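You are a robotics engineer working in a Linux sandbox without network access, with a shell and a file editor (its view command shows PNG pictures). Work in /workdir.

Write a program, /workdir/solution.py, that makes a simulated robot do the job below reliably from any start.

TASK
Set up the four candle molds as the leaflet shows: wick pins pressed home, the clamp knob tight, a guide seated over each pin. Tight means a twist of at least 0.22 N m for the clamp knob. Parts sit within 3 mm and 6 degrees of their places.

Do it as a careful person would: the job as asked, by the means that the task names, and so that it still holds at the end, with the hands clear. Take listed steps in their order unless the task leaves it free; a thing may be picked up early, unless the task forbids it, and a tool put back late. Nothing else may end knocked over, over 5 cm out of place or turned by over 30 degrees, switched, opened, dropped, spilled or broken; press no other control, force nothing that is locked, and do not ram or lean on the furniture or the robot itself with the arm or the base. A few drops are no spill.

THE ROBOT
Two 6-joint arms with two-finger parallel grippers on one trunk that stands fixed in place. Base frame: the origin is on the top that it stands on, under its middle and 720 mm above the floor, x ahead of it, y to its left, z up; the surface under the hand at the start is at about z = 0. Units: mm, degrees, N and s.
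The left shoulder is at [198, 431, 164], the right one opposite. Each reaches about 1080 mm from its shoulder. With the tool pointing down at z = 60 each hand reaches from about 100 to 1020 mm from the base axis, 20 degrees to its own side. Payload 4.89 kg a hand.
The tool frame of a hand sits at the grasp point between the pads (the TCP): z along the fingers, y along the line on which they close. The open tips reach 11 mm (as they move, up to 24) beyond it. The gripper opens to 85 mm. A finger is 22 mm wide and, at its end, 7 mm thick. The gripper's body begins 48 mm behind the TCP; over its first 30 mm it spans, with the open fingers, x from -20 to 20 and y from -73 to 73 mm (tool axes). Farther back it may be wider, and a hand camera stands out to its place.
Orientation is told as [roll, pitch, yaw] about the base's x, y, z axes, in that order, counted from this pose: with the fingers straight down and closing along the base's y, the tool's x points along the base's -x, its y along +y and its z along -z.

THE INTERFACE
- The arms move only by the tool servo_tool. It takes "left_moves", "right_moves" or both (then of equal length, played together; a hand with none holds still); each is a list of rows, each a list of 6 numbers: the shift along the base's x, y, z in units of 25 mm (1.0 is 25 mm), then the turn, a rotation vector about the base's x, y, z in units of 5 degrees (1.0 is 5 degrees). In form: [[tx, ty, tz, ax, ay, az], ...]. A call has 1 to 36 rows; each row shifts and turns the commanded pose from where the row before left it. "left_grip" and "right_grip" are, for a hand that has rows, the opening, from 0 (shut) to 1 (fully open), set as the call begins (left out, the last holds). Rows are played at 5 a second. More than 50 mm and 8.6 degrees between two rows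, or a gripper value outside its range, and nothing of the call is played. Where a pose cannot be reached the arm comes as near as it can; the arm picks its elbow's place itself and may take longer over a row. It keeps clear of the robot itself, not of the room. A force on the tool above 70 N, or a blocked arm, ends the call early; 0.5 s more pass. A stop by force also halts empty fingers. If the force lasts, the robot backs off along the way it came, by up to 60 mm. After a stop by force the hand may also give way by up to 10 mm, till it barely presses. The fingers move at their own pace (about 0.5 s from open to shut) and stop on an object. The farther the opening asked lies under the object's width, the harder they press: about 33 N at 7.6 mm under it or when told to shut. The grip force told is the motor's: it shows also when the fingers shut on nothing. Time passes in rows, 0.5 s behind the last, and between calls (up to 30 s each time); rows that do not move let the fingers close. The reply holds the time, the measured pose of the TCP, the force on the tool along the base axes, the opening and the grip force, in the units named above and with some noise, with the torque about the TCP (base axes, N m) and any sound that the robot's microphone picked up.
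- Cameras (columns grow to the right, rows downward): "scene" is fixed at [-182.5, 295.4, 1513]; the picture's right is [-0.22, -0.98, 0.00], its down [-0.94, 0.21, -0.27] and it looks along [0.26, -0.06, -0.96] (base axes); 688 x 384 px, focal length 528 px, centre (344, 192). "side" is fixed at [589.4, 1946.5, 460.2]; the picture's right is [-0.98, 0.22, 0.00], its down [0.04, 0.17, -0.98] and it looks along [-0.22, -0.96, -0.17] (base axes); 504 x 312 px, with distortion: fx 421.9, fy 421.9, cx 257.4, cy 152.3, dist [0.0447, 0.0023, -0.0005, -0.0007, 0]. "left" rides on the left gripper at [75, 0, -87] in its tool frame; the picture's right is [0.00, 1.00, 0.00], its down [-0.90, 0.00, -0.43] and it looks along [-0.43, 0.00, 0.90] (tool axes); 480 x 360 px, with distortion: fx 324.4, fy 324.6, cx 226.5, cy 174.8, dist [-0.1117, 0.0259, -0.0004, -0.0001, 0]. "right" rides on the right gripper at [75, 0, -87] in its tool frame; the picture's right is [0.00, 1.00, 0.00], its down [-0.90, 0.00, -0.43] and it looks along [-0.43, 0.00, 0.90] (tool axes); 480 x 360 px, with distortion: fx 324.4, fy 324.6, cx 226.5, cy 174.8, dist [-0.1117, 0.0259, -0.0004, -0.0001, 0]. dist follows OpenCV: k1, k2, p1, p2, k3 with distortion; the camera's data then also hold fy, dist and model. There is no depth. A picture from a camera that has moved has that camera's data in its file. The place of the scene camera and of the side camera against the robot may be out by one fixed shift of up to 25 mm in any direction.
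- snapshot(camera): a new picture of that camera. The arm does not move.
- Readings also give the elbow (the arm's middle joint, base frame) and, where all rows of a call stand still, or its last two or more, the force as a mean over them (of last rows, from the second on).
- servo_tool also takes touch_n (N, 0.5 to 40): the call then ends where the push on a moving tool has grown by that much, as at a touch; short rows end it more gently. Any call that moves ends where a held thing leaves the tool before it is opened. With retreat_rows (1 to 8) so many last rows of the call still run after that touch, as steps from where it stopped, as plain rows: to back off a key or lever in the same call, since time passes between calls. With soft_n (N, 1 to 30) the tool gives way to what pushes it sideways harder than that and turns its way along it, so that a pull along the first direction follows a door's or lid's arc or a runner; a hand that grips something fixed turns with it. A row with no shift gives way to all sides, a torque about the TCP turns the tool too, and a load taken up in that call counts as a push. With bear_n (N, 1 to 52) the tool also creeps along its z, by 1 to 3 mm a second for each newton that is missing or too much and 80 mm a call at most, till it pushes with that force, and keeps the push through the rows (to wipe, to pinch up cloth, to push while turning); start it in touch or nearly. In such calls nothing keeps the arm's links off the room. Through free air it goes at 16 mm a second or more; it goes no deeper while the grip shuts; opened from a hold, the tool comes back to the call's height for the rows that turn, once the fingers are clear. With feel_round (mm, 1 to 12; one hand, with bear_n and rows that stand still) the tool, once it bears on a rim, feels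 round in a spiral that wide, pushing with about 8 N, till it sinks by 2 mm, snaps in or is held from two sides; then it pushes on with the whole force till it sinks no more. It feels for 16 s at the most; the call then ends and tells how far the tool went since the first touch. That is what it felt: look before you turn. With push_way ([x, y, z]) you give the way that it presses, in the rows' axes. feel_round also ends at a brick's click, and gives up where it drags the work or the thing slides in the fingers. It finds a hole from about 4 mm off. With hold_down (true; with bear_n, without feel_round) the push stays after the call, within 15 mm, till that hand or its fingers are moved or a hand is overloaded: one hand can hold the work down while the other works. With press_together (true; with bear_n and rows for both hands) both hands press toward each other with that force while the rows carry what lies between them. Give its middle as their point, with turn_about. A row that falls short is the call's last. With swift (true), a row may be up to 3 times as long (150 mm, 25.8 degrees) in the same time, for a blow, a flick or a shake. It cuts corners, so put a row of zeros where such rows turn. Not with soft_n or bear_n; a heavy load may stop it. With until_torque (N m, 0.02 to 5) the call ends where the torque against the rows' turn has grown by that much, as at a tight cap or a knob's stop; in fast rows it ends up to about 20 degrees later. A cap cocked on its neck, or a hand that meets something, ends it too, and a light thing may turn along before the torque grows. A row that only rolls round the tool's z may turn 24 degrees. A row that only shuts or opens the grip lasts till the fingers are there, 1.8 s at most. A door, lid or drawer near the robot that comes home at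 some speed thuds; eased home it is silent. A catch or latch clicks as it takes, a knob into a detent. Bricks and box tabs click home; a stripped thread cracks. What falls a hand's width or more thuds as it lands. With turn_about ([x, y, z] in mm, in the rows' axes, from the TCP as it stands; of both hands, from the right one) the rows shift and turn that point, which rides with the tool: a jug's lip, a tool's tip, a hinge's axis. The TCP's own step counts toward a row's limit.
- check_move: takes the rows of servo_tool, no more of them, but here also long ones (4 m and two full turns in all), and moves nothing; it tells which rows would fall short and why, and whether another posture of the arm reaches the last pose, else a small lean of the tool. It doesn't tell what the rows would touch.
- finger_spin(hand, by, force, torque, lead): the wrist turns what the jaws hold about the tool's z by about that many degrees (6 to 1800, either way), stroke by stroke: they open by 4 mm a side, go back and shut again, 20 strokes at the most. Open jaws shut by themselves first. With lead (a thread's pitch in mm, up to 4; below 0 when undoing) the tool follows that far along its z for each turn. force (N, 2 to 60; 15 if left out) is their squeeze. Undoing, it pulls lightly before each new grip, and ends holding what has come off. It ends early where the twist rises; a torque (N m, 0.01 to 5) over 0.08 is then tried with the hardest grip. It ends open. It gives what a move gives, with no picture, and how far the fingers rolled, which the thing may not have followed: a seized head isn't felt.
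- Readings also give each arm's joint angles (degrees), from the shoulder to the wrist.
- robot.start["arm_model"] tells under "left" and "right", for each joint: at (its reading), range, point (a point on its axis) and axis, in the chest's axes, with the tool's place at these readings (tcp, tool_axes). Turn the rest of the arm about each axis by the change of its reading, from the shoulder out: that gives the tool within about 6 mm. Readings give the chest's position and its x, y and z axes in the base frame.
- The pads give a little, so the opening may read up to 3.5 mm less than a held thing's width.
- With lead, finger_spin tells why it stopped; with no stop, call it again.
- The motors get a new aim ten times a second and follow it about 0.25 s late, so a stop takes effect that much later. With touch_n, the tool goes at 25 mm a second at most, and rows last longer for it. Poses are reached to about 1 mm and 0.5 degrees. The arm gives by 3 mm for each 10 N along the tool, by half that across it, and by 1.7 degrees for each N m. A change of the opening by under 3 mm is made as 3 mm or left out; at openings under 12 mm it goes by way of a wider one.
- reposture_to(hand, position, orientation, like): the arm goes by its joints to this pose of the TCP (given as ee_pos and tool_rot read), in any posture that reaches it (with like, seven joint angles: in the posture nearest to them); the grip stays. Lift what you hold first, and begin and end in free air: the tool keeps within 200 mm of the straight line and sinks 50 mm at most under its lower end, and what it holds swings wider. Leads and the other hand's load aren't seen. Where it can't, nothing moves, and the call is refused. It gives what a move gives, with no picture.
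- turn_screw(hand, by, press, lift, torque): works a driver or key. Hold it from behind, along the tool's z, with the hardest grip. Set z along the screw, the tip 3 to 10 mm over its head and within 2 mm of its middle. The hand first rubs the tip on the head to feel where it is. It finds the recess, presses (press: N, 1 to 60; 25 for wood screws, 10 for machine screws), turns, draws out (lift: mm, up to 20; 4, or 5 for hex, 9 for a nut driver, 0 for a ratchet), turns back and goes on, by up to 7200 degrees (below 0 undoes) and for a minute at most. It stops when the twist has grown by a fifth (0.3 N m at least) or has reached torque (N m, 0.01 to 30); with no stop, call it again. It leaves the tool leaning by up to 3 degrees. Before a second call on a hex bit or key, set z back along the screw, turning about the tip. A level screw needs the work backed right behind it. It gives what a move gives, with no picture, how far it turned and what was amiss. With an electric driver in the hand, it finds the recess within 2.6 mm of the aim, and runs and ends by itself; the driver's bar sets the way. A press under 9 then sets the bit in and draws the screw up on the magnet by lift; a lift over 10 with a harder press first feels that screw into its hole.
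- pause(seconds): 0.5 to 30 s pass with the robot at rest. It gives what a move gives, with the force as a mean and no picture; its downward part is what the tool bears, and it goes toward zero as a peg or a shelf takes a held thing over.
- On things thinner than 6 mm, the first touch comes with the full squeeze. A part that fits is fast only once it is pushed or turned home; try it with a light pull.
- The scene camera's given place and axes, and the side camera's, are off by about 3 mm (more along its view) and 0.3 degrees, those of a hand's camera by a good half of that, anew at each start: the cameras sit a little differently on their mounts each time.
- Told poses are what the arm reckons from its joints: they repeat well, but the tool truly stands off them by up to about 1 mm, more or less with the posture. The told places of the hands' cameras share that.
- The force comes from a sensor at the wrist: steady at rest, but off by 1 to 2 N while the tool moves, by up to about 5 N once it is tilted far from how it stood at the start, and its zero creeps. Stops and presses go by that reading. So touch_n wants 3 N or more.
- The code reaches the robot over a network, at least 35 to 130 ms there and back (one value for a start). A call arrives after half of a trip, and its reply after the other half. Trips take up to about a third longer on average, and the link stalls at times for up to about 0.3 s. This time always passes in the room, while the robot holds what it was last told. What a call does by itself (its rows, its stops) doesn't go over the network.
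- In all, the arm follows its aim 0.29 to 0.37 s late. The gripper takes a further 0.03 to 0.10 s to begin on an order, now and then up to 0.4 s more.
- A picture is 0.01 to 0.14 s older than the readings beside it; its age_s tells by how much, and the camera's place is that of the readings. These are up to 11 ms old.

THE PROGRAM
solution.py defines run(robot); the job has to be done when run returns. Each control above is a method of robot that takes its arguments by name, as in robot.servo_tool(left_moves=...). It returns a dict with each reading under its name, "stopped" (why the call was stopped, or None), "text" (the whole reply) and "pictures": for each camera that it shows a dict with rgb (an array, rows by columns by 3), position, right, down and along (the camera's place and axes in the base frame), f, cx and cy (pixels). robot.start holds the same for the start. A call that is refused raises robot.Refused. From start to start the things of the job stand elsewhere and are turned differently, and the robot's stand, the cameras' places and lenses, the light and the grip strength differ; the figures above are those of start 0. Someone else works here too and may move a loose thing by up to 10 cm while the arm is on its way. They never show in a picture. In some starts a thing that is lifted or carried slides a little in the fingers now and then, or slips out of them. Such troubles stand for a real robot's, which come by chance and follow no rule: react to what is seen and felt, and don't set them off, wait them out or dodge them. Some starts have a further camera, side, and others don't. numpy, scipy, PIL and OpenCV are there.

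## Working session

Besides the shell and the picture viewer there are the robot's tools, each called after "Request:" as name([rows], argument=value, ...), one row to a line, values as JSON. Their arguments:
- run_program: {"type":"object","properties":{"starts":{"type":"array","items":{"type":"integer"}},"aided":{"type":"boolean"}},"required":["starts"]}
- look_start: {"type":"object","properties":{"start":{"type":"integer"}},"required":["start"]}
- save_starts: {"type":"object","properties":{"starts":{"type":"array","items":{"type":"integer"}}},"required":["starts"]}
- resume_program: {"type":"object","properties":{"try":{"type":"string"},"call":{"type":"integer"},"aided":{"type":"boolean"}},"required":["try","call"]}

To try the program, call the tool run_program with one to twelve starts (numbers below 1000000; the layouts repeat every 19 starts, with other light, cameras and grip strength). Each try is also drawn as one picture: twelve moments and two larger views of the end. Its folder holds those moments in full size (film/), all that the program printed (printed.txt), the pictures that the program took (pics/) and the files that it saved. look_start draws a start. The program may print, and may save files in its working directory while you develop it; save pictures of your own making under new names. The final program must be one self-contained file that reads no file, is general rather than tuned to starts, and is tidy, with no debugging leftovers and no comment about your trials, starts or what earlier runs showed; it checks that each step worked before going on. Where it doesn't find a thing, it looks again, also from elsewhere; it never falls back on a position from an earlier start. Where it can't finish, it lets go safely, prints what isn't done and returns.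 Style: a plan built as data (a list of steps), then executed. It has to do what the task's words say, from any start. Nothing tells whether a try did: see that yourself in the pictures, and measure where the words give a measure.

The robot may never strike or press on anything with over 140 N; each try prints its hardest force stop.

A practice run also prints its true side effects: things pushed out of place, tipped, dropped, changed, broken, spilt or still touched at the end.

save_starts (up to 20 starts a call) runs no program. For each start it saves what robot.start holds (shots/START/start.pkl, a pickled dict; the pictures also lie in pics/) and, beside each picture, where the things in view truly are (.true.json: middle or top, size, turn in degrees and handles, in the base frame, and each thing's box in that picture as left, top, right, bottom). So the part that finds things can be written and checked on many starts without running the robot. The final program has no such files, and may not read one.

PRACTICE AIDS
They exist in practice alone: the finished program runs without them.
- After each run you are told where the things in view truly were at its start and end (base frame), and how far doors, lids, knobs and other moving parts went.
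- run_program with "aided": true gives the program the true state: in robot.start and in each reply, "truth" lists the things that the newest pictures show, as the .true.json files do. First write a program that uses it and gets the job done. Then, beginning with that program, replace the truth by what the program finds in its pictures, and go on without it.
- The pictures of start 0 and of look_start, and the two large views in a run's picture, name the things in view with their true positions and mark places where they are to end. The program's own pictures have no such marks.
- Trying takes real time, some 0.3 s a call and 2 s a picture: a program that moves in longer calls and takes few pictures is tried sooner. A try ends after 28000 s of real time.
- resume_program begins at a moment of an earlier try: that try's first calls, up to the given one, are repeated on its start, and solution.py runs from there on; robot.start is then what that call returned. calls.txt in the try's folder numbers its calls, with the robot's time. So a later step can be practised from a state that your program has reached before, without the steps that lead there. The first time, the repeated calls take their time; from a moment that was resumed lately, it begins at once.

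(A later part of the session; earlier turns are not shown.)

```bash
cd /workdir; cat src/40_arms.py src/50_finding.py
```

```text
# ---------------------------------------------------------------------------
# Moving one arm, and finding ways for it that keep clear of everything.
# ---------------------------------------------------------------------------

MAST = [post(np.eye(4), 48, 0, 60), block(np.eye(4), (-90, 65), (-25, 25), (70, 108)),
        block(shift(z=100) @ turn(y=-15), (-36, 36), (-36, 36), (0, 1000))]
CRUISE_FLOOR = 160.0        # a travelling hand and its load clear the pins, even if the load slides
LOW_FLOORS = 40.0, 58.0, 98.0
HUBS = (560, 420), (430, 520), (650, 520), (340, 460)   # reaches and heights of the wrist for detours
SELF_GAP = 41.0             # the arm keeps this far from its own column and upper arm


class Trouble(Exception):
    """A step did not go as it should."""


class Arm:
    def __init__(self, robot, name):
        self.robot, self.name = robot, name
        first_axis = robot.start["arm_model"][name]["point"][0]
        self.kinematics = Kinematics(np.add(first_axis, robot.start["chest position"]))
        self.snapped = False        # whether something was heard to snap home since it last took a thing
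        self.note(robot.start)
        self.aim = self.pose
        self.tint = None            # of the table, as its camera shows it
        self.mount = np.eye(4)      # the correction of its camera's told place
        self.calibrated = False
        self.held = None            # the thing in its fingers
        self.hold = None            # the way in which it has taken that thing
        self.grip = np.eye(4)       # that thing's pose in the tool frame
        self.source = None          # the tool's pose at which it took it
        self.attitude = np.eye(4)   # the pose on a level spot in which it can put that thing down

    def note(self, reply):
        def reading(key):
            return np.array(reply[f"{self.name}_{key}"], float)
        self.pose = shift(*reading("ee_pos"))
        self.pose[:3, :3] = Rotation.from_euler("xyz", reading("tool_rot"), degrees=True).as_matrix()
        self.pose = self.pose @ TOOL_DOWN
        self.opening = float(reading("grip_width"))
        self.force = reading("mean force" if f"{self.name}_mean force" in reply else "ft_force")
        self.snapped |= any(line.startswith("heard") and "snap" in line for line in reply["text"].splitlines())
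        self.reply = reply

    def play(self, poses, opening=None, **options):
        """Sends the hand through the poses; returns why it was stopped, or None."""
        poses = list(poses)
        if opening is not None:
            options[f"{self.name}_grip"] = float(np.clip(opening / FULL_OPENING, 0.0, 1.0))
        for first in range(0, len(poses), 36):
            stretch = [self.aim] + poses[first:first + 36]
            rows = [np.r_[(place_of(end) - place_of(start)) / 25, rotation_between(start, end) / 5].round(5).tolist()
                    for start, end in zip(stretch, stretch[1:])]
            self.note(self.robot.servo_tool(**{f"{self.name}_moves": rows}, **options))
            self.aim = self.pose if self.reply["stopped"] else stretch[-1]
            if self.reply["stopped"]: log("   stop", self.name, self.reply["stopped"][:90], self.opening, desc(self.pose @ TOOL_DOWN), self.force, self.reply["clock"])  #dev
            if "hear" in self.reply["text"] or "sound" in self.reply["text"]: log("   SOUND", [l for l in self.reply["text"].splitlines() if "hear" in l or "sound" in l], self.reply["clock"])  #dev
            self.check_load()
            if self.reply["stopped"]:
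                return self.reply["stopped"]
        return None

    def check_load(self):
        """Notices a lost load; fingers that have closed to the opening asked for are empty."""
        if self.held and (self.opening < self.hold.squeeze + 1.0 or "left the tool" in (self.reply["stopped"] or "")):
            thing, self.held = self.held, None
            thing.put("lost", self.pose @ self.grip)
            raise Trouble(f"the {thing.kind.name} has left the {self.name} hand")

    def feel_to(self, pose, force, step=5.0):
        """Goes straight toward a pose until the hand meets a force; returns whether it did."""
        return bool(self.play(along(straight(self.aim, pose), step, 4)[1:], touch_n=force))

    def settle(self, pose):
        """Takes out what the hand stands off a pose that it has been sent to, in free air."""
        for _ in range(3):
            off = place_of(pose) - place_of(self.pose)
            if length(off[:2]) < 0.6 and abs(off[2]) < 0.8 and length(rotation_between(self.pose, pose)) < 0.45:
                break
            self.aim = self.pose
            self.play([*along(straight(self.pose, pose), 10, 4)[1:], pose])
        self.aim = pose

    def stay(self, rows=2, opening=None, **options):
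        return self.play([self.aim] * rows, opening, **options)

    def follow(self, legs, opening=None):
        """Runs along legs through free air, easing to a halt after each."""
        step, swing = (30.0, 6.0) if self.held else (42.0, 7.5)
        poses = []
        for leg in legs:
            stretch = along(leg, step, swing, eased=True)
            poses += [*stretch[1:], stretch[-1]]
        stopped = self.play(poses + (poses[-1:] or [self.aim] * 3), opening)
        if stopped:
            raise Trouble(f"the {self.name} arm was stopped: {stopped}")

    def spheres(self, poses, opening, load=None):
        """Groups of spheres on the arm at tool poses; None if it can't take them all."""
        poses = np.reshape(poses, (-1, 4, 4))
        postures = self.kinematics.postures(poses)
        groups = self.kinematics.links(postures)
        if groups is None or (np.abs(np.diff(postures[:, 5])) > 180).any():
            return None
        groups["hand"] = carried(poses, hand_spheres(opening))
        groups["load"] = carried(poses, np.zeros((0, 4)) if load is None else load)
        return groups

    def body(self, pose):
        """All the spheres of the arm and its load at one pose."""
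        postures = self.kinematics.postures(pose)
        parts = [*(self.kinematics.links(postures, checked=False)).values(),
                 carried(pose[None], hand_spheres(self.opening))]
        return np.concatenate(parts + ([carried(pose[None], self.load())] if self.held else []), 1)

    def column(self):
        """The spheres of the part of it that never moves."""
        return beads(self.kinematics.shoulder - 130 * UP, self.kinematics.shoulder + 15 * UP, 62, 5)[None]

    def load(self):
        return self.held.kind.spheres(self.grip) if self.held else None


class ImaginedArm(Arm):
    """A copy of an arm that moves in thought only."""

    def __init__(self, arm):
        vars(self).update(vars(arm))

    def play(self, poses, opening=None, **options):
        self.pose = self.aim = list(poses)[-1]
        self.opening = self.opening if opening is None else opening


class Space:
    """What one arm has to keep clear of, with its fingers at an opening and a load in them."""

    def __init__(self, arm, blocks, other, opening, load):
        self.arm, self.blocks, self.other, self.opening, self.load = arm, blocks, other, opening, load

    def room(self, poses, near=False):
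        """The room to spare at these poses. Near its work, the hand may come close and the load may touch."""
        groups = self.arm.spheres(poses, self.opening, self.load)
        if groups is None:
            return -np.inf
        hand, load = groups["hand"], groups["load"]
        front = np.concatenate([hand, groups["wrist"]], 1)
        limbs = np.concatenate([groups["upper arm"], groups["forearm"], groups["wrist"]], 1)
        trunk = np.concatenate([groups["column"], groups["upper arm"]], 1)
        tests = [lambda: 10 * (hand[..., 2] - hand[..., 3]).min(),
                 lambda: gap_to_blocks(hand, self.blocks) - (2 if near else 14),
                 lambda: gap_to_blocks(limbs, self.blocks) - 8,
                 lambda: gap_to_blocks(np.concatenate([hand, limbs], 1), MAST) - 6,
                 lambda: gap_between(front, trunk) - SELF_GAP,
                 lambda: gap_between(groups["forearm"], groups["column"]) - SELF_GAP,
                 lambda: gap_between(np.concatenate([hand, load, limbs], 1), self.other) - SELF_GAP]
        if load.size:
            tests += [lambda: gap_between(load, trunk) - 8,
                      lambda: gap_to_blocks(load, MAST + ([] if near else self.blocks)) - (0 if near else 16)]
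        least = np.inf
        for test in tests:
            least = min(least, test())
            if least < 0:
                break
        return least

    def passable(self, leg, near=False):
        poses = along(leg, 10.0 if near else 16.0, 5.0)
        return all(self.room(poses[::stride], near) >= 0 for stride in ((6, 1) if len(poses) > 18 else (1,)))

    def swing(self, start, end):
        """The leg on which the arm's posture changes evenly."""
        first, last = self.arm.kinematics.postures(np.array([start, end]))
        return lambda shares: self.arm.kinematics.poses(first + np.outer(shares, last - first))

    def lowest(self, pose):
        """The height of the lowest point of the hand and its load."""
        groups = (carried(pose[None], spheres) for spheres in (hand_spheres(self.opening), self.load) if spheres is not None)
        return min((group[..., 2] - group[..., 3]).min() for group in groups)

    def exits(self, pose):
        """Ways from a pose up to cruising height, each as its corner poses."""
        outward = (place_of(pose) - self.arm.kinematics.shoulder) * (1, 1, 0)
        back = -pose[:3, 2] / max(-pose[2, 2], 0.3)
        for rise in CRUISE_FLOOR - self.lowest(pose) + np.array([0, 130, 250]):
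            if rise < 3:
                yield [pose]
                continue
            yield [pose, shift(z=rise) @ pose]
            if pose[2, 2] > -0.95:
                yield [pose, shift(z=rise) @ aligned(shift(*place_of(pose)) @ TOOL_DOWN, pose, 0)]
            for clear in (60, 100):
                if clear < rise:
                    middle, aside = shift(*clear * back) @ pose, 90 if length(outward) < 550 else -90
                    yield [pose, middle, shift(*outward * aside / length(outward) + (rise - clear) * UP) @ middle]

    def open_exits(self, pose, most=3):
        ways = (way for way in self.exits(pose)
                if self.room(way[-1], near=len(way) == 1) >= 0
                and all(self.passable(straight(a, b), near=True) for a, b in zip(way, way[1:])))
        return list(itertools.islice(ways, most))

    def hubs(self, pose, most=4):
        """Upright poses high over the table to which the arm can swing from this one."""
        heading, *_, twist = self.arm.kinematics.postures(pose)[0]
        hubs = self.arm.kinematics.poses(np.array([(heading + aside, reach, height, 0, 0, twist)
                                                   for aside in (0, -25, 25, -50, 50) for reach, height in HUBS]))
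        return list(itertools.islice((hub for hub in hubs if self.passable(self.swing(pose, hub))), most))

    def low_way(self, start, end):
        """Legs that keep a load close over the table, so that it would not fall far; None if none are clear."""
        across = np.cross(UP, place_of(end) - place_of(start)) / max(apart(start, end), 1.0)
        for floor in (floor for floor in LOW_FLOORS if floor > self.lowest(end) - 22):
            first, last = (shift(z=max(0.0, floor - self.lowest(pose))) @ pose for pose in (start, end))
            up, down = straight(start, first), straight(last, end)
            if not (self.passable(up, near=True) and self.passable(down, near=True)):
                continue
            middle = self.swing(first, last)(np.array([0.5]))[0]
            for vias in [[]] + [[shift(*aside * across) @ middle] for aside in (60, -60, 120, -120, 190, -190)]:
                swings = [self.swing(a, b) for a, b in zip([first, *vias], [*vias, last])]
                if all(self.room(via) >= 0 for via in vias) and all(map(self.passable, swings)):
                    return [up, *swings, down]
        return None

    def way(self, start, end):
        """Legs from one pose to another; None if no clear ones are found."""
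        if apart(start, end) < 40 and length(rotation_between(start, end)) < 20:
            if self.passable(straight(start, end), near=True):
                return [straight(start, end)]
        if self.arm.held and not isinstance(self.arm, ImaginedArm) and (legs := self.low_way(start, end)):
            return legs
        escapes = (way for way in self.exits(start) if self.room(way[-1]) >= 0)
        ends = self.open_exits(start) or list(itertools.islice(escapes, 1)), self.open_exits(end)
        for by_hubs in (False, True):
            outs, backs = ([(way, [hub]) for way in ways for hub in self.hubs(way[-1])][:6] if by_hubs
                           else [(way, []) for way in ways] for ways in ends)
            for first, last in sorted(itertools.product(range(len(outs)), range(len(backs))), key=sum):
                (out, out_hub), (back, back_hub) = outs[first], backs[last]
                stations = [out[-1], *out_hub, *back_hub, back[-1]]
                swings = [self.swing(a, b) for a, b in zip(stations, stations[1:])]
                if self.passable(swings[len(out_hub)]):
                    return ([straight(a, b) for a, b in zip(out, out[1:])] + swings
                            + [straight(a, b) for a, b in zip(back[::-1], back[-2::-1])])
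        return None
# ---------------------------------------------------------------------------
# Finding parts: the pictures are laid flat on the table and searched for each
# part's marks; where these show, the part's shape is fitted.
# ---------------------------------------------------------------------------

TABLE_FRONT, TABLE_BACK, TABLE_HALF = -60.0, 630.0, 700.0   # the part of the table that is searched
LEAST_REACH = 500.0                                         # to either side, the table reaches at least so far
PITCH = 2.5
LEAFLET_HALF, LEAFLET_LENGTH, LEAFLET_LEAN = 210.0, 303.0, 27.7
LEAFLET = Shape([Solid(brick((0, 1), (-LEAFLET_HALF, LEAFLET_HALF), (0, LEAFLET_LENGTH)), "paper")])


def evidence(views, material, points):
    """From 1 where the points show the material to -1 where they show another; 0 where they are hidden."""
    total, weights = np.zeros((2, *points.shape[:2]), np.float32)
    for view in views:
        steepness = np.maximum(view.eye[2] - points[..., 2], 0) / length(points - view.eye)
        weight = view.sees(points) * (steepness ** 10 + 0.002)
        total += weight * (2 * view.read(view.material(material), view.pixels(points)).clip(0, 1) - 1)
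        weights += weight
    return total / (weights + 1e-6)


def plane(pose, xs, ys):
    """A grid of points in a pose's own x and y."""
    return apply(pose, np.stack(np.meshgrid(xs, ys, [0.0], indexing="ij"), -1)[:, :, 0])


def marked_places(rest, views, region, level):
    """The places (score, pose) in a region at which the marks show, the plainest first."""
    xs, ys = (np.arange(low, high, PITCH) for low, high in region)
    maps = [evidence(views, mark.material, plane(shift(z=level + mark.height), xs, ys)) for mark in rest.marks]
    size = max(length(np.array(mark.half)) + mark.radius for mark in rest.marks)
    span = np.arange(-int(size / PITCH) - 4, int(size / PITCH) + 5) * PITCH
    yaws = np.arange(0, rest.period or 1, min(15, 400 / size))
    scores = np.zeros((len(yaws), len(xs), len(ys)), np.float32)
    for score, yaw in zip(scores, yaws):
        for mark, shown in zip(rest.marks, maps):
            inside, band = mark.zones(plane(turn(z=-yaw), span, span)[..., :2])
            for layer, kernel in ((shown, inside / inside.sum()), (np.maximum(shown, 0), band / -band.sum())):
                score += cv2.filter2D(layer, -1, kernel, borderType=cv2.BORDER_CONSTANT) / len(maps)
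    best, places = scores.max(0), []
    while best.max() >= 0.22 and len(places) < 25:
        i, j = np.unravel_index(best.argmax(), best.shape)
        place = shift(xs[i], ys[j], level) @ turn(z=yaws[scores[:, i, j].argmax()])
        if level or evidence(views, "table", circle(size + 12, 0, xs[i], ys[j])[None]).clip(0, 1).mean() > 0.25:
            places.append((float(best[i, j]), place))
        best[np.hypot(*np.meshgrid(xs - xs[i], ys - ys[j], indexing="ij")) < max(25, 0.9 * size)] = -1
    return places


def share_in_view(shape, pose, view):
    return view.sees(apply(pose, shape.corners)).mean()


def refit(kind, shape, pose, views, slack, turns=(0,)):
    """Fits a part's level place, and its turn about the vertical, to the picture that shows it best."""
    views = sorted(views, key=lambda view: -share_in_view(shape, pose, view) ** 4 / length(view.eye - place_of(pose)))
    pivot = shift(*kind.middle(pose))
    slacks = (slack, slack, 0, 0, 0, slack if kind.period or 3 < tilt_of(pose) < 177 else 0)
    fits = []
    for view in views[:3]:
        reach = max(3.0, slack * view.focal[0] / length(view.eye - place_of(pose)))
        fits += [fit_shape(shape, pivot @ turn(z=yaw) @ inverse(pivot) @ pose, [view], slacks,
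                           (reach, max(3.0, reach / 2), 3, 2, 2), pivot) for yaw in turns]
        if any(fit.merit > 0.7 for fit in fits):
            break
    return max(fits, key=lambda fit: fit.merit)


def sightings(kind, views, region, level=0.0):
    """The poses at which parts of a kind rest in a region, the surest first."""
    found = []
    for rest in kind.rests:
        for score, place in marked_places(rest, views, region, level) if rest.marks else ():
            pose = place @ rest.attitude
            fit = refit(kind, kind.shape_at(pose), pose, views, 5.0, (0, *rest.lookalikes))
            log("   sighting", kind.name, kind.rests.index(rest), round(score, 2), desc(place), round(fit.match, 2), round(fit.seen, 2), level=2)  #dev
            if fit.merit > 0.45 and score + fit.merit > 1.05:
                found.append((score + fit.merit, fit.pose))
    poses = []
    for _, pose in sorted(found, key=lambda entry: -entry[0]):
        if all(length(kind.middle(pose) - kind.middle(other)) > 30 for other in poses):
            poses.append(pose)
    return poses


def leaflet_pose(views):
    """Where the leaflet's lower edge stands, facing the robot at the back of the table; None if it isn't seen.

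    Also how many of that edge's ends the pictures show.
    """
    xs, ys = np.arange(400.0, 740.0, 4.0), np.arange(-700.0, 700.0, 4.0)
    paper, best, pose = evidence(views, "paper", plane(shift(z=3), xs, ys)), 0.45, None
    for yaw in range(-20, 21, 2):
        x, y, _ = np.moveaxis(plane(turn(z=-yaw), np.arange(-112, 113, 4), np.arange(-240, 241, 4)), 2, 0)
        sheet = (abs(x - 10) < 10) & (abs(y) < LEAFLET_HALF)
        around = (abs(x) < 20) & (abs(y) < LEAFLET_HALF + 24) & ~sheet
        scores = sum(cv2.filter2D(layer, -1, kernel, borderType=cv2.BORDER_CONSTANT)
                     for layer, kernel in ((paper, sheet / sheet.sum()), (paper.clip(0, 1), around / -around.sum())))
        if scores.max() > best:
            i, j = np.unravel_index(scores.argmax(), scores.shape)
            best, pose = scores.max(), shift(xs[i], ys[j]) @ turn(z=yaw) @ turn(y=LEAFLET_LEAN)
    if pose is None:
        return None, 0
    fit = fit_shape(LEAFLET, pose, views, (5, 10, 0, 0, 0, 2), (10, 6, 3, 3))
    corners = apply(fit.pose, brick((0,), (-LEAFLET_HALF, LEAFLET_HALF), (10,)))
    log("   leaflet", desc(pose), desc(fit.pose), round(best, 2), round(fit.match, 2))  #dev
    return fit.pose, np.count_nonzero(sum(view.sees(corners, 10) for view in views))


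def table_ends(view):
    """The y at which a picture shows long steps in brightness to either side, as the table's ends make them."""
    ys = np.arange(-950.0, 951.0, 3.0)
    points = plane(np.eye(4), np.arange(100.0, 620.0, 8.0), ys)
    light, seen = np.log(view.read(view.channel("light"), view.pixels(points)).clip(0.02)), view.sees(points)
    seen = seen[:, 4:] & seen[:, :-4]
    steps = (seen & (abs(light[:, 4:] - light[:, :-4]) > 0.28)).sum(0)
    return [y + 6 * np.sign(y) for y in ys[2:-2][steps > np.maximum(25, seen.sum(0) / 2)] if abs(y) > LEAST_REACH - 30]
```

```bash
cd /workdir; cat src/55_locating.py src/60_bench.py
```

```text
# ---------------------------------------------------------------------------
# Locating a part that may lie in any way, from pictures taken all round it.
# ---------------------------------------------------------------------------

def strays(view, kind, floors):
    """From 1 where a picture shows the kind's material on one of these levels to -1 where it shows another.

    In front of anything else that is known, the material proves nothing.
    """
    plain = sum(cv2.erode((abs(view.surface[..., 2] - floor) < 0.5).astype(np.uint8), np.ones((9, 9), np.uint8))
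                for floor in floors)
    shown = 2 * view.material(kind.material) - 1
    return np.where(plain, shown, np.minimum(shown, 0)) * (view.blind == 0)


def stray_places(view, image, kind):
    """Where the patches of an image of strays lie that are large enough for the kind."""
    count, labels, boxes, _ = cv2.connectedComponentsWithStats((image > 0).astype(np.uint8))
    size = np.ptp(kind.shape.corners, axis=0).max()
    for label in range(1, count):
        if boxes[label, 4] >= 25:
            place = np.median(view.surface[labels == label], 0)
            if length(boxes[label, 2:4]) * length(place - view.eye) / view.focal[0] > 0.35 * size:
                yield place


def backing(views, images, points):
    """How well the pictures agree that these points belong to a stray part, from -1 to 1."""
    return np.mean([np.prod(view.sample(image, points), 0) for view, image in zip(views, images)], 0)


def filling(shape, count, random):
    """Points spread through a shape, most of them near its skin."""
    volumes = np.array([ConvexHull(solid.corners).volume for solid in shape.solids])
    points = []
    for index in random.choice(len(volumes), 2 * count, p=volumes / volumes.sum()):
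        first, second = random.choice(shape.solids[index].corners, 2, replace=False)
        points.append(first + random.uniform(0.05, 0.95) * (second - first))
    bores = [rim for rim in shape.rims if rim.other_end is not None]
    return np.array([point for point in points
                     if all(length((point - rim.centre)[:2]) > rim.radius for rim in bores)][:count])


def backed_poses(kind, views, images, place, most=14):
    """Different poses near a place in which a part would fill what the images show, the likeliest first."""
    random, span = np.random.default_rng(0), np.arange(-140.0, 141.0, 3.5)
    xs, ys, zs = np.meshgrid(span + place[0], span + place[1], np.arange(2.0, 140.0, 3.5))
    grid = np.stack([xs, ys, zs], -1).reshape(-1, 3)
    scores = backing(views, images, grid)
    if scores.max() < 0.3:
        return []
    points = np.outer(np.linspace(0, PIN_LENGTH, 60), UP) if kind is pin else filling(kind.shape, 60, random)
    seeds, points = grid[scores > 0.6 * scores.max()], points - kind.shape.middle
    middles, others = seeds[random.integers(len(seeds), size=(2, 1200))]
    axes = others - middles + random.normal(0, 0.5, middles.shape)
    turns = Rotation.from_euler("ZYZ", np.c_[np.arctan2(axes[:, 1], axes[:, 0]), np.arccos(axes[:, 2] / length(axes)),
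                                             random.uniform(0, 2 * np.pi, len(axes))]).as_matrix()
    scores = np.full(len(middles), -np.inf)
    for scale in (0.0, *np.geomspace(7.0, 0.7, 24)):
        moved = middles + random.normal(0, scale / 2, middles.shape)
        turned = Rotation.from_rotvec(random.normal(0, scale / length(points).max(), middles.shape)).as_matrix() @ turns
        spread = points @ turned.swapaxes(1, 2) + moved[:, None]
        trial = np.where(spread[..., 2] < 0, -1.0, backing(views, images, spread)).mean(1)
        better = trial > scores
        middles[better], turns[better], scores[better] = moved[better], turned[better], trial[better]
        best = np.argsort(-scores)[:max(250, int(0.85 * len(scores)))]
        middles, turns, scores = middles[best], turns[best], scores[best]
    poses = np.tile(np.eye(4), (len(scores), 1, 1))
    poses[:, :3, :3], poses[:, :3, 3] = turns, middles - turns @ kind.shape.middle
    log("   backed", kind.name, len(seeds), scores[:3].round(2), level=2)  #dev
    different = []
    for pose in poses[scores > max(0.15, scores[0] - 0.35)]:
        if len(different) < most and all((misfit(pose, other, kind.period) > (8, 8, 18, 18)).any() for other in different):
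            different.append(pose)
    return different


def fit_freely(kind, pose, views):
    """Fits a part's whole pose; for a round part, the turn about its axis stays."""
    for slack, reaches in ((6, (10, 6, 4)), (2, (3, 2, 2))):
        fit = fit_shape(kind.shape, pose, views, (slack, slack, slack, 2 * slack, 2 * slack, 2 * slack * (kind.period > 0)),
                        reaches, pose @ shift(*kind.shape.middle))
        pose = fit.pose
    return fit


def is_possible(kind, pose, others):
    """Whether a part can lie so among these things: borne by something, and not sunk into it."""
    if any(other.kind is kind and length(other.middle - kind.middle(pose)) < 12 for other in others):
        return False
    points = apply(pose, filling(kind.shape, 200, np.random.default_rng(0)))
    gap = gap_to_blocks(np.c_[points, np.zeros(len(points))],
                        [item for other in others for item in other.kind.blocks(other.pose)])
    lowest = apply(pose, kind.shape.corners)[:, 2].min()
    return lowest > -4 and gap > -12 and (lowest < 4 or gap < 7)


def settled(kind, pose):
    """A fitted pose made exact where the part lies on the table; a round part gets its y level."""
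    if not kind.period and 2.5 < tilt_of(pose) < 177.5:
        pose = pose @ turn(z=np.degrees(np.arctan2(pose[2, 1], pose[2, 0])))
    if tilt_of(pose) < 2.5 and abs(pose[2, 3]) < 3:
        return shift(*place_of(pose)[:2]) @ turn(z=yaw_of(pose))
    lowest = apply(pose, kind.shape.corners)[:, 2].min()
    return shift(z=-min(lowest, 0.0)) @ pose
# ---------------------------------------------------------------------------
# The bench: what is known of it, and the two arms' travel over it.
# ---------------------------------------------------------------------------

# Postures (heading, reach, height) in which an arm waits while the other works.
PARKING = [(-110, 400, 460), (-70, 380, 460), (-150, 400, 460), (-40, 400, 460), (-20, 380, 480), (-5, 380, 480),
           (-10, 600, 480), (-10, 330, 600), (15, 600, 500)]
# The back of the table, where other things stand, and the wall behind it.
BACK = [block(np.eye(4), (640, 900), (-2000, 2000), (0, 135)), block(np.eye(4), (790, 900), (-2000, 2000), (0, 1500))]
# The wall beyond the table's right end, and the window in it.
SIDE = [block(np.eye(4), (-900, 900), (-2000, -90), (0, 1500)), block(np.eye(4), (-900, -60), (-2000, -48), (0, 1500))]
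FOOT, MAST_FOOT = Solid(drum(78, 0, 135)), Solid(drum(50, 0, 70))
BALL = np.r_[circle(0.7, -0.7, corners=8), circle(1, 0, corners=8), circle(0.7, 0.7, corners=8), [UP, -UP]]


class NoWay(Trouble):
    """An arm can't get to a pose."""


class Bench:
    def __init__(self, robot):
        self.robot = robot
        self.arms = [Arm(robot, "left"), Arm(robot, "right")]
        self.things = [Thing(kind) for kind in KINDS for _ in range(kind.count)]
        self.base, self.rack = self.of(base)[0], self.of(rack)[0]
        self.leaflet = None
        body = self.arms[1].body(self.arms[1].pose)[0]
        self.span = (min(-LEAST_REACH, (body[:, 1] - body[:, 3]).min() + 70), 900.0)    # of the table in y
        self.views = []                 # the pictures of the survey
        self.doubts = []                # places that have to be looked at closely
        self.shunned = []               # tool poses at which a hand has met something
        self.reviewed = False

    def other(self, arm):
        return self.arms[arm is self.arms[0]]

    def of(self, kind, *states):
        return [thing for thing in self.things if thing.kind is kind and (thing.state in states or not states)]

    def lost(self):
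        return [thing for thing in self.things if thing.state == "lost"]

    def standing(self):
        return [thing for thing in self.things if thing.state in ("loose", "fitted")]

    def fitted(self, kind, site):
        return next((thing for thing in self.of(kind, "fitted") if thing.site == site), None)

    def imagined(self, *members):
        """A copy of the bench on which to try things out in thought, and the copies of these arms or things."""
        twins = {thing: copy.copy(thing) for thing in self.things} | {arm: ImaginedArm(arm) for arm in self.arms}
        bench = copy.copy(self)
        bench.things, bench.arms = [twins[thing] for thing in self.things], [twins[arm] for arm in self.arms]
        bench.base, bench.rack = twins[self.base], twins[self.rack]
        for thing in bench.things:
            thing.carrier = twins.get(thing.carrier)
        for arm in bench.arms:
            arm.held = twins.get(arm.held)
        return bench, *(twins[member] for member in members)

    def without(self, *things):
        """The bench as it would be with some things gone."""
        bench, *gone = self.imagined(*things)
        bench.things = [thing for thing in bench.things if thing not in gone]
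        return bench

    def shape_of(self, thing):
        """A thing's shape together with all that sits in it."""
        shape = thing.shape
        for other in self.standing():
            if other.carrier is thing:
                shape += (other.shape.hiding() if other.kind is pin else other.shape).moved(other.relative)
        if thing is self.base:
            shape = sum((rim for site, rim in enumerate(OPEN_POCKETS) if not self.fitted(seal, site)), shape)
        return shape

    def solids(self, ignore=None):
        """What is known to stand on the table, each solid with its pose, but for one thing and what sits in it."""
        fixtures = [(FOOT, shift(*arm.kinematics.shoulder[:2])) for arm in self.arms] + [(MAST_FOOT, np.eye(4))]
        if self.leaflet is not None:
            fixtures.append((LEAFLET.solids[0], self.leaflet))
        return fixtures + [(solid, thing.pose) for thing in self.standing() for solid in thing.shape.solids
                           if ignore is None or ignore not in (thing, thing.carrier)]

    def on_table(self, points):
        x, y = points[..., 0], points[..., 1]
        return (TABLE_FRONT < x) & (x < TABLE_BACK) & (self.span[0] < y) & (y < self.span[1])

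    def shuns(self, pose):
        return any(length(place_of(pose) - place_of(other)) < 20 and length(rotation_between(pose, other)) < 25
                   for other in self.shunned)

    def mishap(self, pose, what):
        """The trouble to raise where a hand has met something on its way to a pose."""
        self.shunned.append(pose)
        self.doubts.append(place_of(pose) * (1, 1, 0))
        return Trouble(what)

    def blocks(self, ignore=()):
        if self.leaflet is None:
            leaflet = block(shift(500) @ turn(y=LEAFLET_LEAN), (0, 30), (-2000, 2000), (0, LEAFLET_LENGTH))
        else:
            leaflet = block(self.leaflet, (0, 30), (-LEAFLET_HALF - 2, LEAFLET_HALF + 2), (0, LEAFLET_LENGTH))
        return (BACK + [replace(item, pose=shift(y=self.span[0]) @ item.pose) for item in SIDE] + [leaflet]
                + [item for thing in self.standing() if thing not in ignore for item in thing.kind.blocks(thing.pose)])

    def space(self, arm, opening=None, ignore=(), other_at=None):
        """The room for an arm; unless the other's pose is given, that one is taken to make way."""
        other = self.other(arm)
        return Space(arm, self.blocks(ignore), other.column() if other_at is None else other.body(other_at),
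                     arm.opening if opening is None else opening, arm.load())

    def parkings(self, arm):
        """The poses in which this arm can wait clear of the room."""
        space = self.space(arm)
        poses = arm.kinematics.poses(np.array([(*posture, 0, 0, posture[0] / 3) for posture in PARKING], float))
        return (pose for pose in poses if space.room(pose) >= 0)

    def go(self, arm, pose, opening=None, then=()):
        """Brings the hand to a pose; the other arm first makes way for that and for the poses to follow."""
        other = self.other(arm)
        alone = self.space(arm, opening)
        if alone.room(pose, near=True) < 0 or alone.way(arm.aim, pose) is None:
            raise NoWay(f"the {arm.name} hand has no room where it is to go")
        for attempt in range(2):
            for parked in itertools.chain([other.aim], self.parkings(other)):
                space = self.space(arm, opening, other_at=parked)
                if Space(arm, [], space.other, space.opening, space.load).room([pose, *then], near=True) < 0:
                    continue
                legs = space.way(arm.aim, pose)
                aside = [] if parked is other.aim else legs and self.space(other, other_at=arm.aim).way(other.aim, parked)
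                if legs and aside is not None:
                    if aside:
                        other.follow(aside)
                    return self.arrive(arm, legs, opening, then)
            if attempt == 0:
                self.park(arm)
        raise NoWay(f"the {arm.name} arm finds no clear way")

    def arrive(self, arm, legs, opening, then):
        """Runs along legs; where work is to follow, the last one down among the parts is felt along."""
        above, pose = legs[-1](np.array([0.0, 1.0]))
        guarded = len(then) > 0 and above[2, 3] > pose[2, 3] + 15
        arm.follow(legs[:-1] if guarded else legs, opening)
        if guarded and arm.play(along(legs[-1], 5, 4)[1:], touch_n=10):
            arm.follow([straight(arm.aim, above)])
            raise self.mishap(then[0], f"the {arm.name} hand met something on its way down")
        arm.settle(pose)

    def can_go(self, arm, pose, then=(), opening=None):
        bench, arm = self.imagined(arm)
        try:
            bench.go(arm, pose, opening, then)
        except NoWay:
            return False
        return True

    def park(self, arm):
        space = self.space(arm, other_at=self.other(arm).aim)
        legs = next(filter(None, (space.way(arm.aim, pose) for pose in self.parkings(arm))), None)
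        if legs:
            arm.follow(legs)

    def look(self, arm):
        """A picture from the hand's camera, without the robot."""
        reply = self.robot.snapshot(camera=arm.name)
        LOG["truth"] = reply.get("truth")  #dev
        picture = reply["pictures"][arm.name]
        if arm.tint is None:
            arm.tint = table_tint(picture)
        view, other = View(picture, arm.tint, arm.mount), self.other(arm)
        links = arm.kinematics.links(arm.kinematics.postures(arm.pose), checked=False)
        spheres = np.r_[links["column"][0], links["upper arm"][0], other.body(other.pose)[0]]
        spheres = spheres[(spheres[:, 2] > 130) & (spheres[:, 3] > 14) & (view.local(spheres[:, :3])[:, 2] > 0)]
        view.blind = (view.silhouette([apply(arm.pose, body) for body in finger_bodies(arm.opening)], 4)
                      | view.silhouette([sphere[:3] + sphere[3] * BALL for sphere in spheres])
                      | view.silhouette([item.corners for item in MAST[1:]]))
        view.arm = arm
        keep(self, arm, view, picture)  #dev
        return view
```

```bash
cd /workdir; cat src/65_search.py src/75_room.py
```

```text
# ---------------------------------------------------------------------------
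# Looking the table over, checking on what is known, and searching for what is lost.
# ---------------------------------------------------------------------------

# Where the hands' cameras look over the table from: (arm, x, y, z, the tool's yaw, its lean).
VIEWPOINTS = [(0, 400, 400, 520, 0, 25), (0, 330, 620, 420, 35, 45), (0, 300, 170, 480, 0, 42),
              (1, 400, -400, 520, 0, 25), (1, 300, -170, 480, 0, 42), (1, 300, 0, 470, 0, -12),
              (1, 230, -60, 450, -90, 10), (1, 420, -150, 420, 45, 45), (1, 300, -330, 480, -90, -10),
              (1, 330, -330, 480, -55, -5), (0, 230, 60, 450, 90, 10), (0, 420, 150, 420, -45, 45),
              (0, 290, 470, 480, 90, 0), (0, 300, 300, 470, 0, -12), (1, 300, -300, 470, 0, -12)]
FIRST_ROUND = 6     # so many of them are always taken
# Where they look at one place from: (the camera's distance, its height, the tool's lean).
RINGS, OVERHEAD = [(175, 245, -10), (150, 380, 4)], (-50, 430, 25)
CAMERA_IN_TOOL = (75.0, 0.0, -87.0)


def seeing_from(x, y, z, yaw, lean):
    """The tool's pose that has its camera at this place."""
    return tool_at(x, y, z, yaw, lean) @ shift(*np.negative(CAMERA_IN_TOOL))


def nearest_arms(bench, place):
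    return sorted(bench.arms, key=lambda arm: length((arm.kinematics.shoulder - place)[:2]))


def unladen(view):
    """A view without what its own hand holds."""
    arm = view.arm
    return view.without(arm.held.kind.shape.mask(arm.pose @ arm.grip, view, 5)) if arm.held else view


def look_from(bench, arm, pose):
    """A picture taken with the hand at a pose; None if it can't get there."""
    opening = arm.opening if arm.held else FULL_OPENING
    if bench.space(arm, opening).room(pose) < 0:
        return None
    try:
        bench.go(arm, pose)
    except NoWay:
        return None
    if arm.opening < opening - 3:
        arm.stay(3, opening)
    return unladen(bench.look(arm))


def look_round(bench, place, rings, most):
    """Pictures of a place from different sides."""
    views, yaws = [], []
    arms = sorted(nearest_arms(bench, place), key=lambda arm: arm.held is not None)
    for (distance, height, lean), arm in itertools.product(rings, arms):
        poses = {yaw: seeing_from(*apply(shift(*place) @ turn(z=yaw), (-distance, 0, height)), yaw, lean)
                 for yaw in range(0, 360, 30)}
        while poses and len(views) < most:
            yaw = min(poses, key=lambda yaw: twist_cost(arm, poses[yaw]))
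            pose = poses.pop(yaw)
            if all(abs(wrap(yaw - other)) > 75 for other in yaws) and (view := look_from(bench, arm, pose)):
                views.append(view)
                yaws.append(yaw)
    return views


def twist_cost(arm, pose):
    """Grows as the wrist has to turn far, or near to its stops."""
    now, then = arm.kinematics.postures(np.array([arm.pose, pose]))[:, 5]
    return np.nan_to_num(abs(then - now) / 30 + max(0.0, abs(then) - 140) / 3, nan=100.0)


def take_stock(bench):
    """Works out from the survey's pictures where the parts rest."""
    for thing in bench.things:
        thing.put("lost", None)
    for kind in KINDS:
        views = bench.views
        covers = [(LEAFLET, bench.leaflet), (BASE, bench.base.pose)]
        for shape, pose in [cover for cover in covers if cover[1] is not None]:
            views = [view.without(shape.mask(pose, view)) for view in views]
        poses = [pose for pose in sightings(kind, views, ((TABLE_FRONT - 30, TABLE_BACK), bench.span))
                 if is_free(bench, kind, pose)]
        for thing, pose in zip(bench.of(kind), poses):
            thing.put("loose", pose)
    stock_rack(bench)


def is_free(bench, kind, pose):
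    """Whether a part at this pose is on the table, and not under the leaflet."""
    middle = kind.middle(pose)
    x, y, _ = (-1, 0, 0) if bench.leaflet is None else apply(inverse(bench.leaflet), middle)
    return bench.on_table(middle) and (x < 0 or abs(y) > LEAFLET_HALF + 10)


def stock_rack(bench):
    for thing, slot in zip(bench.of(pin), RACK_SLOTS):
        if thing.pose is None and bench.rack.state == "loose":
            thing.put("loose", bench.rack.pose @ slot, bench.rack)


def is_surveyed(bench):
    return bench.leaflet is not None and len(bench.views) >= FIRST_ROUND


def survey(bench):
    """Looks over the table from one place after another until the leaflet and all the parts are seen."""
    for index, *camera in VIEWPOINTS:
        view = look_from(bench, bench.arms[index], seeing_from(*camera))
        if view is None:
            continue
        bench.views.append(view)
        end = min((end for view in bench.views for end in table_ends(view)), key=abs, default=None)
        if end is not None:
            bench.span = sorted((end, end - np.sign(end) * 2 * TABLE_HALF))
        leaflet, ends = leaflet_pose(bench.views)
        if ends == 2 or len(bench.views) >= FIRST_ROUND:
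            bench.leaflet = leaflet
        if is_surveyed(bench):
            take_stock(bench)
        log("  looked", view.arm.name, len(bench.views), "lost:", [thing.kind.name for thing in bench.lost()] * is_surveyed(bench), bench.span, ends)  #dev
        if not bench.lost():
            return


def is_calibrated(bench, index):
    return bench.arms[index].calibrated


def calibrate(bench, index):
    """Learns how a hand's camera sits on its mount by looking at the base from all round."""
    arm, (x, y, _) = bench.arms[index], place_of(bench.base.pose)
    poses = [tool_at(x, y, height, yaw) for yaw, height in zip(range(-180, 180, 72), (320, 175, 175, 320, 175))]
    poses.sort(key=lambda pose: arm.kinematics.postures(pose)[0, 5])
    views = list(filter(None, (look_from(bench, arm, pose) for pose in poses)))
    if len(views) < 3:
        raise Trouble(f"the {arm.name} camera can't be brought round the base")
    fit = fit_shape(bench.shape_of(bench.base), bench.base.pose, views, (10, 10, 0, 0, 0, 5), (12, 8, 4, 2, 2),
                    mount_slack=(3, 3, 3, 0.3, 0.3, 0.3))
    log("  mount", arm.name, len(views), desc(fit.mount), desc(fit.pose), round(fit.match, 2))  #dev
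    if not fit.good(0.7):
        raise loss(bench.base)
    arm.mount, arm.calibrated = arm.mount @ fit.mount, True
    bench.base.put("loose", fit.pose)
    for view in bench.views:
        if view.arm is arm:
            view.pose = view.pose @ fit.mount
    for thing in bench.standing():
        if thing.carrier is None and thing is not bench.base:
            fit = refit(thing.kind, thing.shape, thing.pose, bench.views, 4.0)
            if fit.good(0.5):
                thing.put("loose", fit.pose)


def loss(thing):
    """The trouble to raise where a thing is not at its place."""
    thing.put("lost", thing.pose)
    return Trouble(f"the {thing.kind.name} is not where it should be")


def sight(bench, thing, view, slack):
    """Whether a picture shows a thing within some slack of its pose; a loose thing's pose is corrected."""
    fit = refit(thing.kind, bench.shape_of(thing), thing.pose, [view.among(bench.solids(thing))], slack)
    log("  sight", thing.kind.name, desc(inverse(thing.pose) @ fit.pose), round(fit.match, 2), round(fit.seen, 2))  #dev
    if not fit.good(0.55 if tilt_of(thing.pose) < 3 and thing is not bench.base else 0.45, 0.1):
        return False
    if thing.state == "fitted":
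        return (misfit(fit.pose, thing.pose, thing.kind.period) < (3, 3, 5, 5)).all()
    thing.put("loose", fit.pose)
    return True


def is_exposed(bench, thing):
    """Whether a thing shows on its own, and could have been moved on its own."""
    if thing.state == "loose":
        return thing.carrier is None
    covers = {seal: bench.fitted(pin, thing.site), tube: bench.fitted(plate, None), plate: bench.fitted(knob, None)}
    return thing.kind is not pin and not covers.get(thing.kind)


def locate(bench, kind, views, place):
    """The pose of a part of this kind that the pictures show near a place and that is not known yet, or None."""
    region = [(centre - 200, centre + 200) for centre in place[:2]]
    if not kind.holds:
        poses = sightings(kind, views, region)
        if kind is base and bench.fitted(plate, None):
            rise = bench.fitted(plate, None).relative[2, 3]
            poses += [shift(z=-rise) @ pose for pose in sightings(plate, views, region, rise)]
        return next(iter(poses), None)
    views = [view.among(bench.solids()) for view in views]
    images = [strays(view, kind, floors(bench)) for view in views]
    guesses = sightings(kind, views, region)[:kind.count] + backed_poses(kind, views, images, place)
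    over = shift(*kind.shape.middle) @ turn(x=180) @ shift(*-kind.shape.middle)
    guesses += [pose @ over for pose in guesses[:5] if kind is not pin]
    fits = [fit_freely(kind, pose, views) for pose in guesses]
    for fit in sorted(fits, key=lambda fit: fit.points * (0.5 - fit.match))[:5]: log("   fit", kind.name, desc(fit.pose), round(tilt_of(fit.pose)), round(fit.match, 2), round(fit.seen, 2), fit.points, is_possible(kind, fit.pose, bench.standing()))  #dev
    fits = [fit for fit in fits if fit.good(0.55, 0.25) and is_possible(kind, fit.pose, bench.standing())
            and is_free(bench, kind, fit.pose)]
    return settled(kind, max(fits, key=lambda fit: fit.points * (fit.match - 0.4)).pose) if fits else None


def floors(bench):
    """The heights of the plain, level tops on which a part may lie."""
    return np.array([0.0, 18.0] + [thing.pose[2, 3] + 5 for thing in bench.of(plate, "fitted")])


def lodge(bench, thing, pose):
    """Notes where a thing was found; one that lies on its seat counts as fitted."""
    kind = thing.kind
    if not kind.holds and thing.pose is not None:
        pose = aligned(pose, thing.pose, kind.period)
    if kind is pin and tilt_of(pose) > 90:
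        pose = pose @ END_OVER_END
    log("  found", kind.name, desc(pose), round(tilt_of(pose)), truth_near(kind, pose))  #dev
    thing.put("loose", pose)
    thing.fast = False
    stock_rack(bench)
    for slot in RACK_SLOTS if kind is pin and bench.rack.state == "loose" else ():
        if (misfit(pose, bench.rack.pose @ slot, 0) < (4, 30, 6, 1)).all():
            thing.put("loose", bench.rack.pose @ slot, bench.rack)
    for site in FITTINGS[kind].sites if kind.holds and has_base(bench) else ():
        seat = aligned(seat_of(bench, kind, site), pose, kind.period)
        if not bench.fitted(kind, site) and (misfit(pose, seat, kind.period) < FITTINGS[kind].leeway).all():
            thing.put("fitted", pose if kind is knob else seat, bench.base, site)


def examine(bench, place):
    """Looks at a place from all round: checks on the things known near it, and locates lost ones."""
    log("  examine", place.round())  #dev
    among_pins = bench.of(pin, "fitted") and length((place - bench.base.middle)[:2]) < 100
    views = look_round(bench, np.r_[place[:2], 70 if among_pins else 25], RINGS, 4)
    if not views:
        return
    for thing in bench.standing():
        if length((thing.middle - place)[:2]) < 180 and is_exposed(bench, thing):
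            showing = [view for view in views if share_in_view(thing.shape, thing.pose, view) > 0.8]
            if len(showing) > 1 and not any(sight(bench, thing, view, 4.0) for view in showing):
                print(loss(thing))
    for kind in KINDS:
        for thing in bench.of(kind, "lost"):
            pose = locate(bench, kind, views, place)
            if pose is None:
                break
            lodge(bench, thing, pose)


def clues(bench):
    """Places at which lost things may be: where they were last, then where pictures from above show something."""
    last = [thing.middle for thing in bench.lost() if thing.pose is not None]
    yield from last
    centre = last[0] if last else np.zeros(3)
    sweep = sorted(VIEWPOINTS, key=lambda viewpoint: length(viewpoint[1:3] - centre[:2]))
    for view in filter(None, itertools.chain(
            (view for place in last for view in look_round(bench, place * (1, 1, 0), [OVERHEAD], 2)),
            (look_from(bench, bench.arms[index], seeing_from(*camera)) for index, *camera in sweep))):
        for kind in KINDS:
            if bench.of(kind, "lost"):
                view = view.among(bench.solids())
                image = strays(view, kind, floors(bench)) * bench.on_table(view.surface)
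                for place in sorted(stray_places(view, image, kind), key=lambda place: length(place - centre))[:3]:
                    if bench.of(kind, "lost"):
                        yield place


def has_base(bench):
    return bench.base.state != "lost"


def all_found(bench):
    return not bench.lost() and not bench.doubts


def search(bench):
    """Examines one place after another until nothing is lost."""
    examined = []
    while bench.doubts:
        examined.append(bench.doubts.pop())
        examine(bench, examined[-1])
    for place in clues(bench) if bench.lost() else ():
        if all(length((place - other)[:2]) > 50 for other in examined):
            examined.append(place)
            examine(bench, place)
        if not bench.lost():
            return
    if bench.lost():
        raise Trouble("not found: " + ", ".join(thing.kind.name for thing in bench.lost()))
# ---------------------------------------------------------------------------
# Making room. A shoulder passes lower over the table than the pins will stand,
# so a base that lies under its sweep is first drawn out by one of its pockets.
# ---------------------------------------------------------------------------

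SHOULDER_SWEEP = 222.0


def move_away(bench, thing, helps=lambda after, moved: True):
    move = None
    for righting in (thing.kind is not pin, False) if is_portable(thing) else ():
        move = move or removal(bench, thing, helps, righting)
    if move is None:
        raise Trouble(f"the {thing.kind.name} can't be taken out of the way")
    carry_out(bench, *move)


def on_base(bench):
    """What has fallen on the base, but for pins, which go from there straight to their seats."""
    def reach(thing):
        return np.abs(apply(inverse(bench.base.pose) @ thing.pose, thing.kind.shape.corners)[:, :2]).max(1).min()

    return [thing for thing in bench.standing()
            if is_portable(thing) and thing.kind is not pin and has_base(bench) and reach(thing) < 78]


def is_base_clear(bench):
    return not on_base(bench)


def clear_base(bench):
    move_away(bench, max(on_base(bench), key=lambda thing: thing.middle[2]))


def shoulder_room(bench, pose):
    """How far the pins of a base at this pose would stand outside the shoulders' sweep."""
    return min(apart(pose @ shift(x, y), shift(*arm.kinematics.shoulder))
               for x, y in POCKETS for arm in bench.arms) - SHOULDER_SWEEP


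def has_room(bench):
    return bench.base.pose is not None and (bool(bench.of(seal, "fitted")) or shoulder_room(bench, bench.base.pose) >= 0)


def in_the_way(bench, offset):
    """The things that the base would meet if it slid by an offset."""
    spheres = np.vstack([base.spheres(shift(*share * offset) @ bench.base.pose) for share in (0.5, 1.0)])
    return [thing for thing in bench.standing()
            if thing is not bench.base and gap_to_blocks(spheres, thing.kind.blocks(thing.pose)) < 12]


def draw_base_out(bench):
    offsets = [next((offset for offset in np.outer(range(6, 130, 2), way)
                     if shoulder_room(bench, shift(*offset) @ bench.base.pose) > 8), None) for way in circle(1, 0, corners=24)]
    offset = min((offset for offset in offsets if offset is not None), key=lambda offset: length(offset) + sum(
        15 if is_portable(thing) else 200 for thing in in_the_way(bench, offset)))
    for thing in in_the_way(bench, offset):
        move_away(bench, thing, lambda after, moved: moved not in in_the_way(after, offset))
    site = max(range(len(POCKETS)), key=lambda site: bench.base.pose[:2, :2] @ POCKETS[site] @ offset[:2])
    slack = offset * 22 / length(offset)
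    for arm, aside in itertools.product(nearest_arms(bench, bench.base.middle), (0, 20, -20, 40, -40)):
        hook = bench.base.pose @ tool_at(*POCKETS[site], 13.5 + tip_depth(0), 225 + 90 * site + aside)
        end = shift(*offset + slack) @ hook
        if bench.space(arm, 0, [bench.base]).room(along(straight(hook, end), 10, 5), near=True) >= 0 \
                and bench.can_go(arm, shift(z=30) @ hook, [hook, end], 0):
            break
    else:
        raise Trouble("no hand can draw the mold base out")
    log("draw base", arm.name, offset)  #dev
    bench.go(arm, shift(z=30) @ hook, 0, [hook, end])
    met = arm.feel_to(hook, TOUCH)
    if not met:
        arm.play([*along(straight(hook, end), 3, 5)[1:], end, end, shift(*offset) @ hook])
        bench.base.put("loose", shift(*offset) @ bench.base.pose)
    arm.follow([straight(arm.aim, shift(z=130) @ arm.aim)])
    arm.stay(3, FULL_OPENING)
    if not sight(bench, bench.base, bench.look(arm), 10.0):
        raise loss(bench.base)
```

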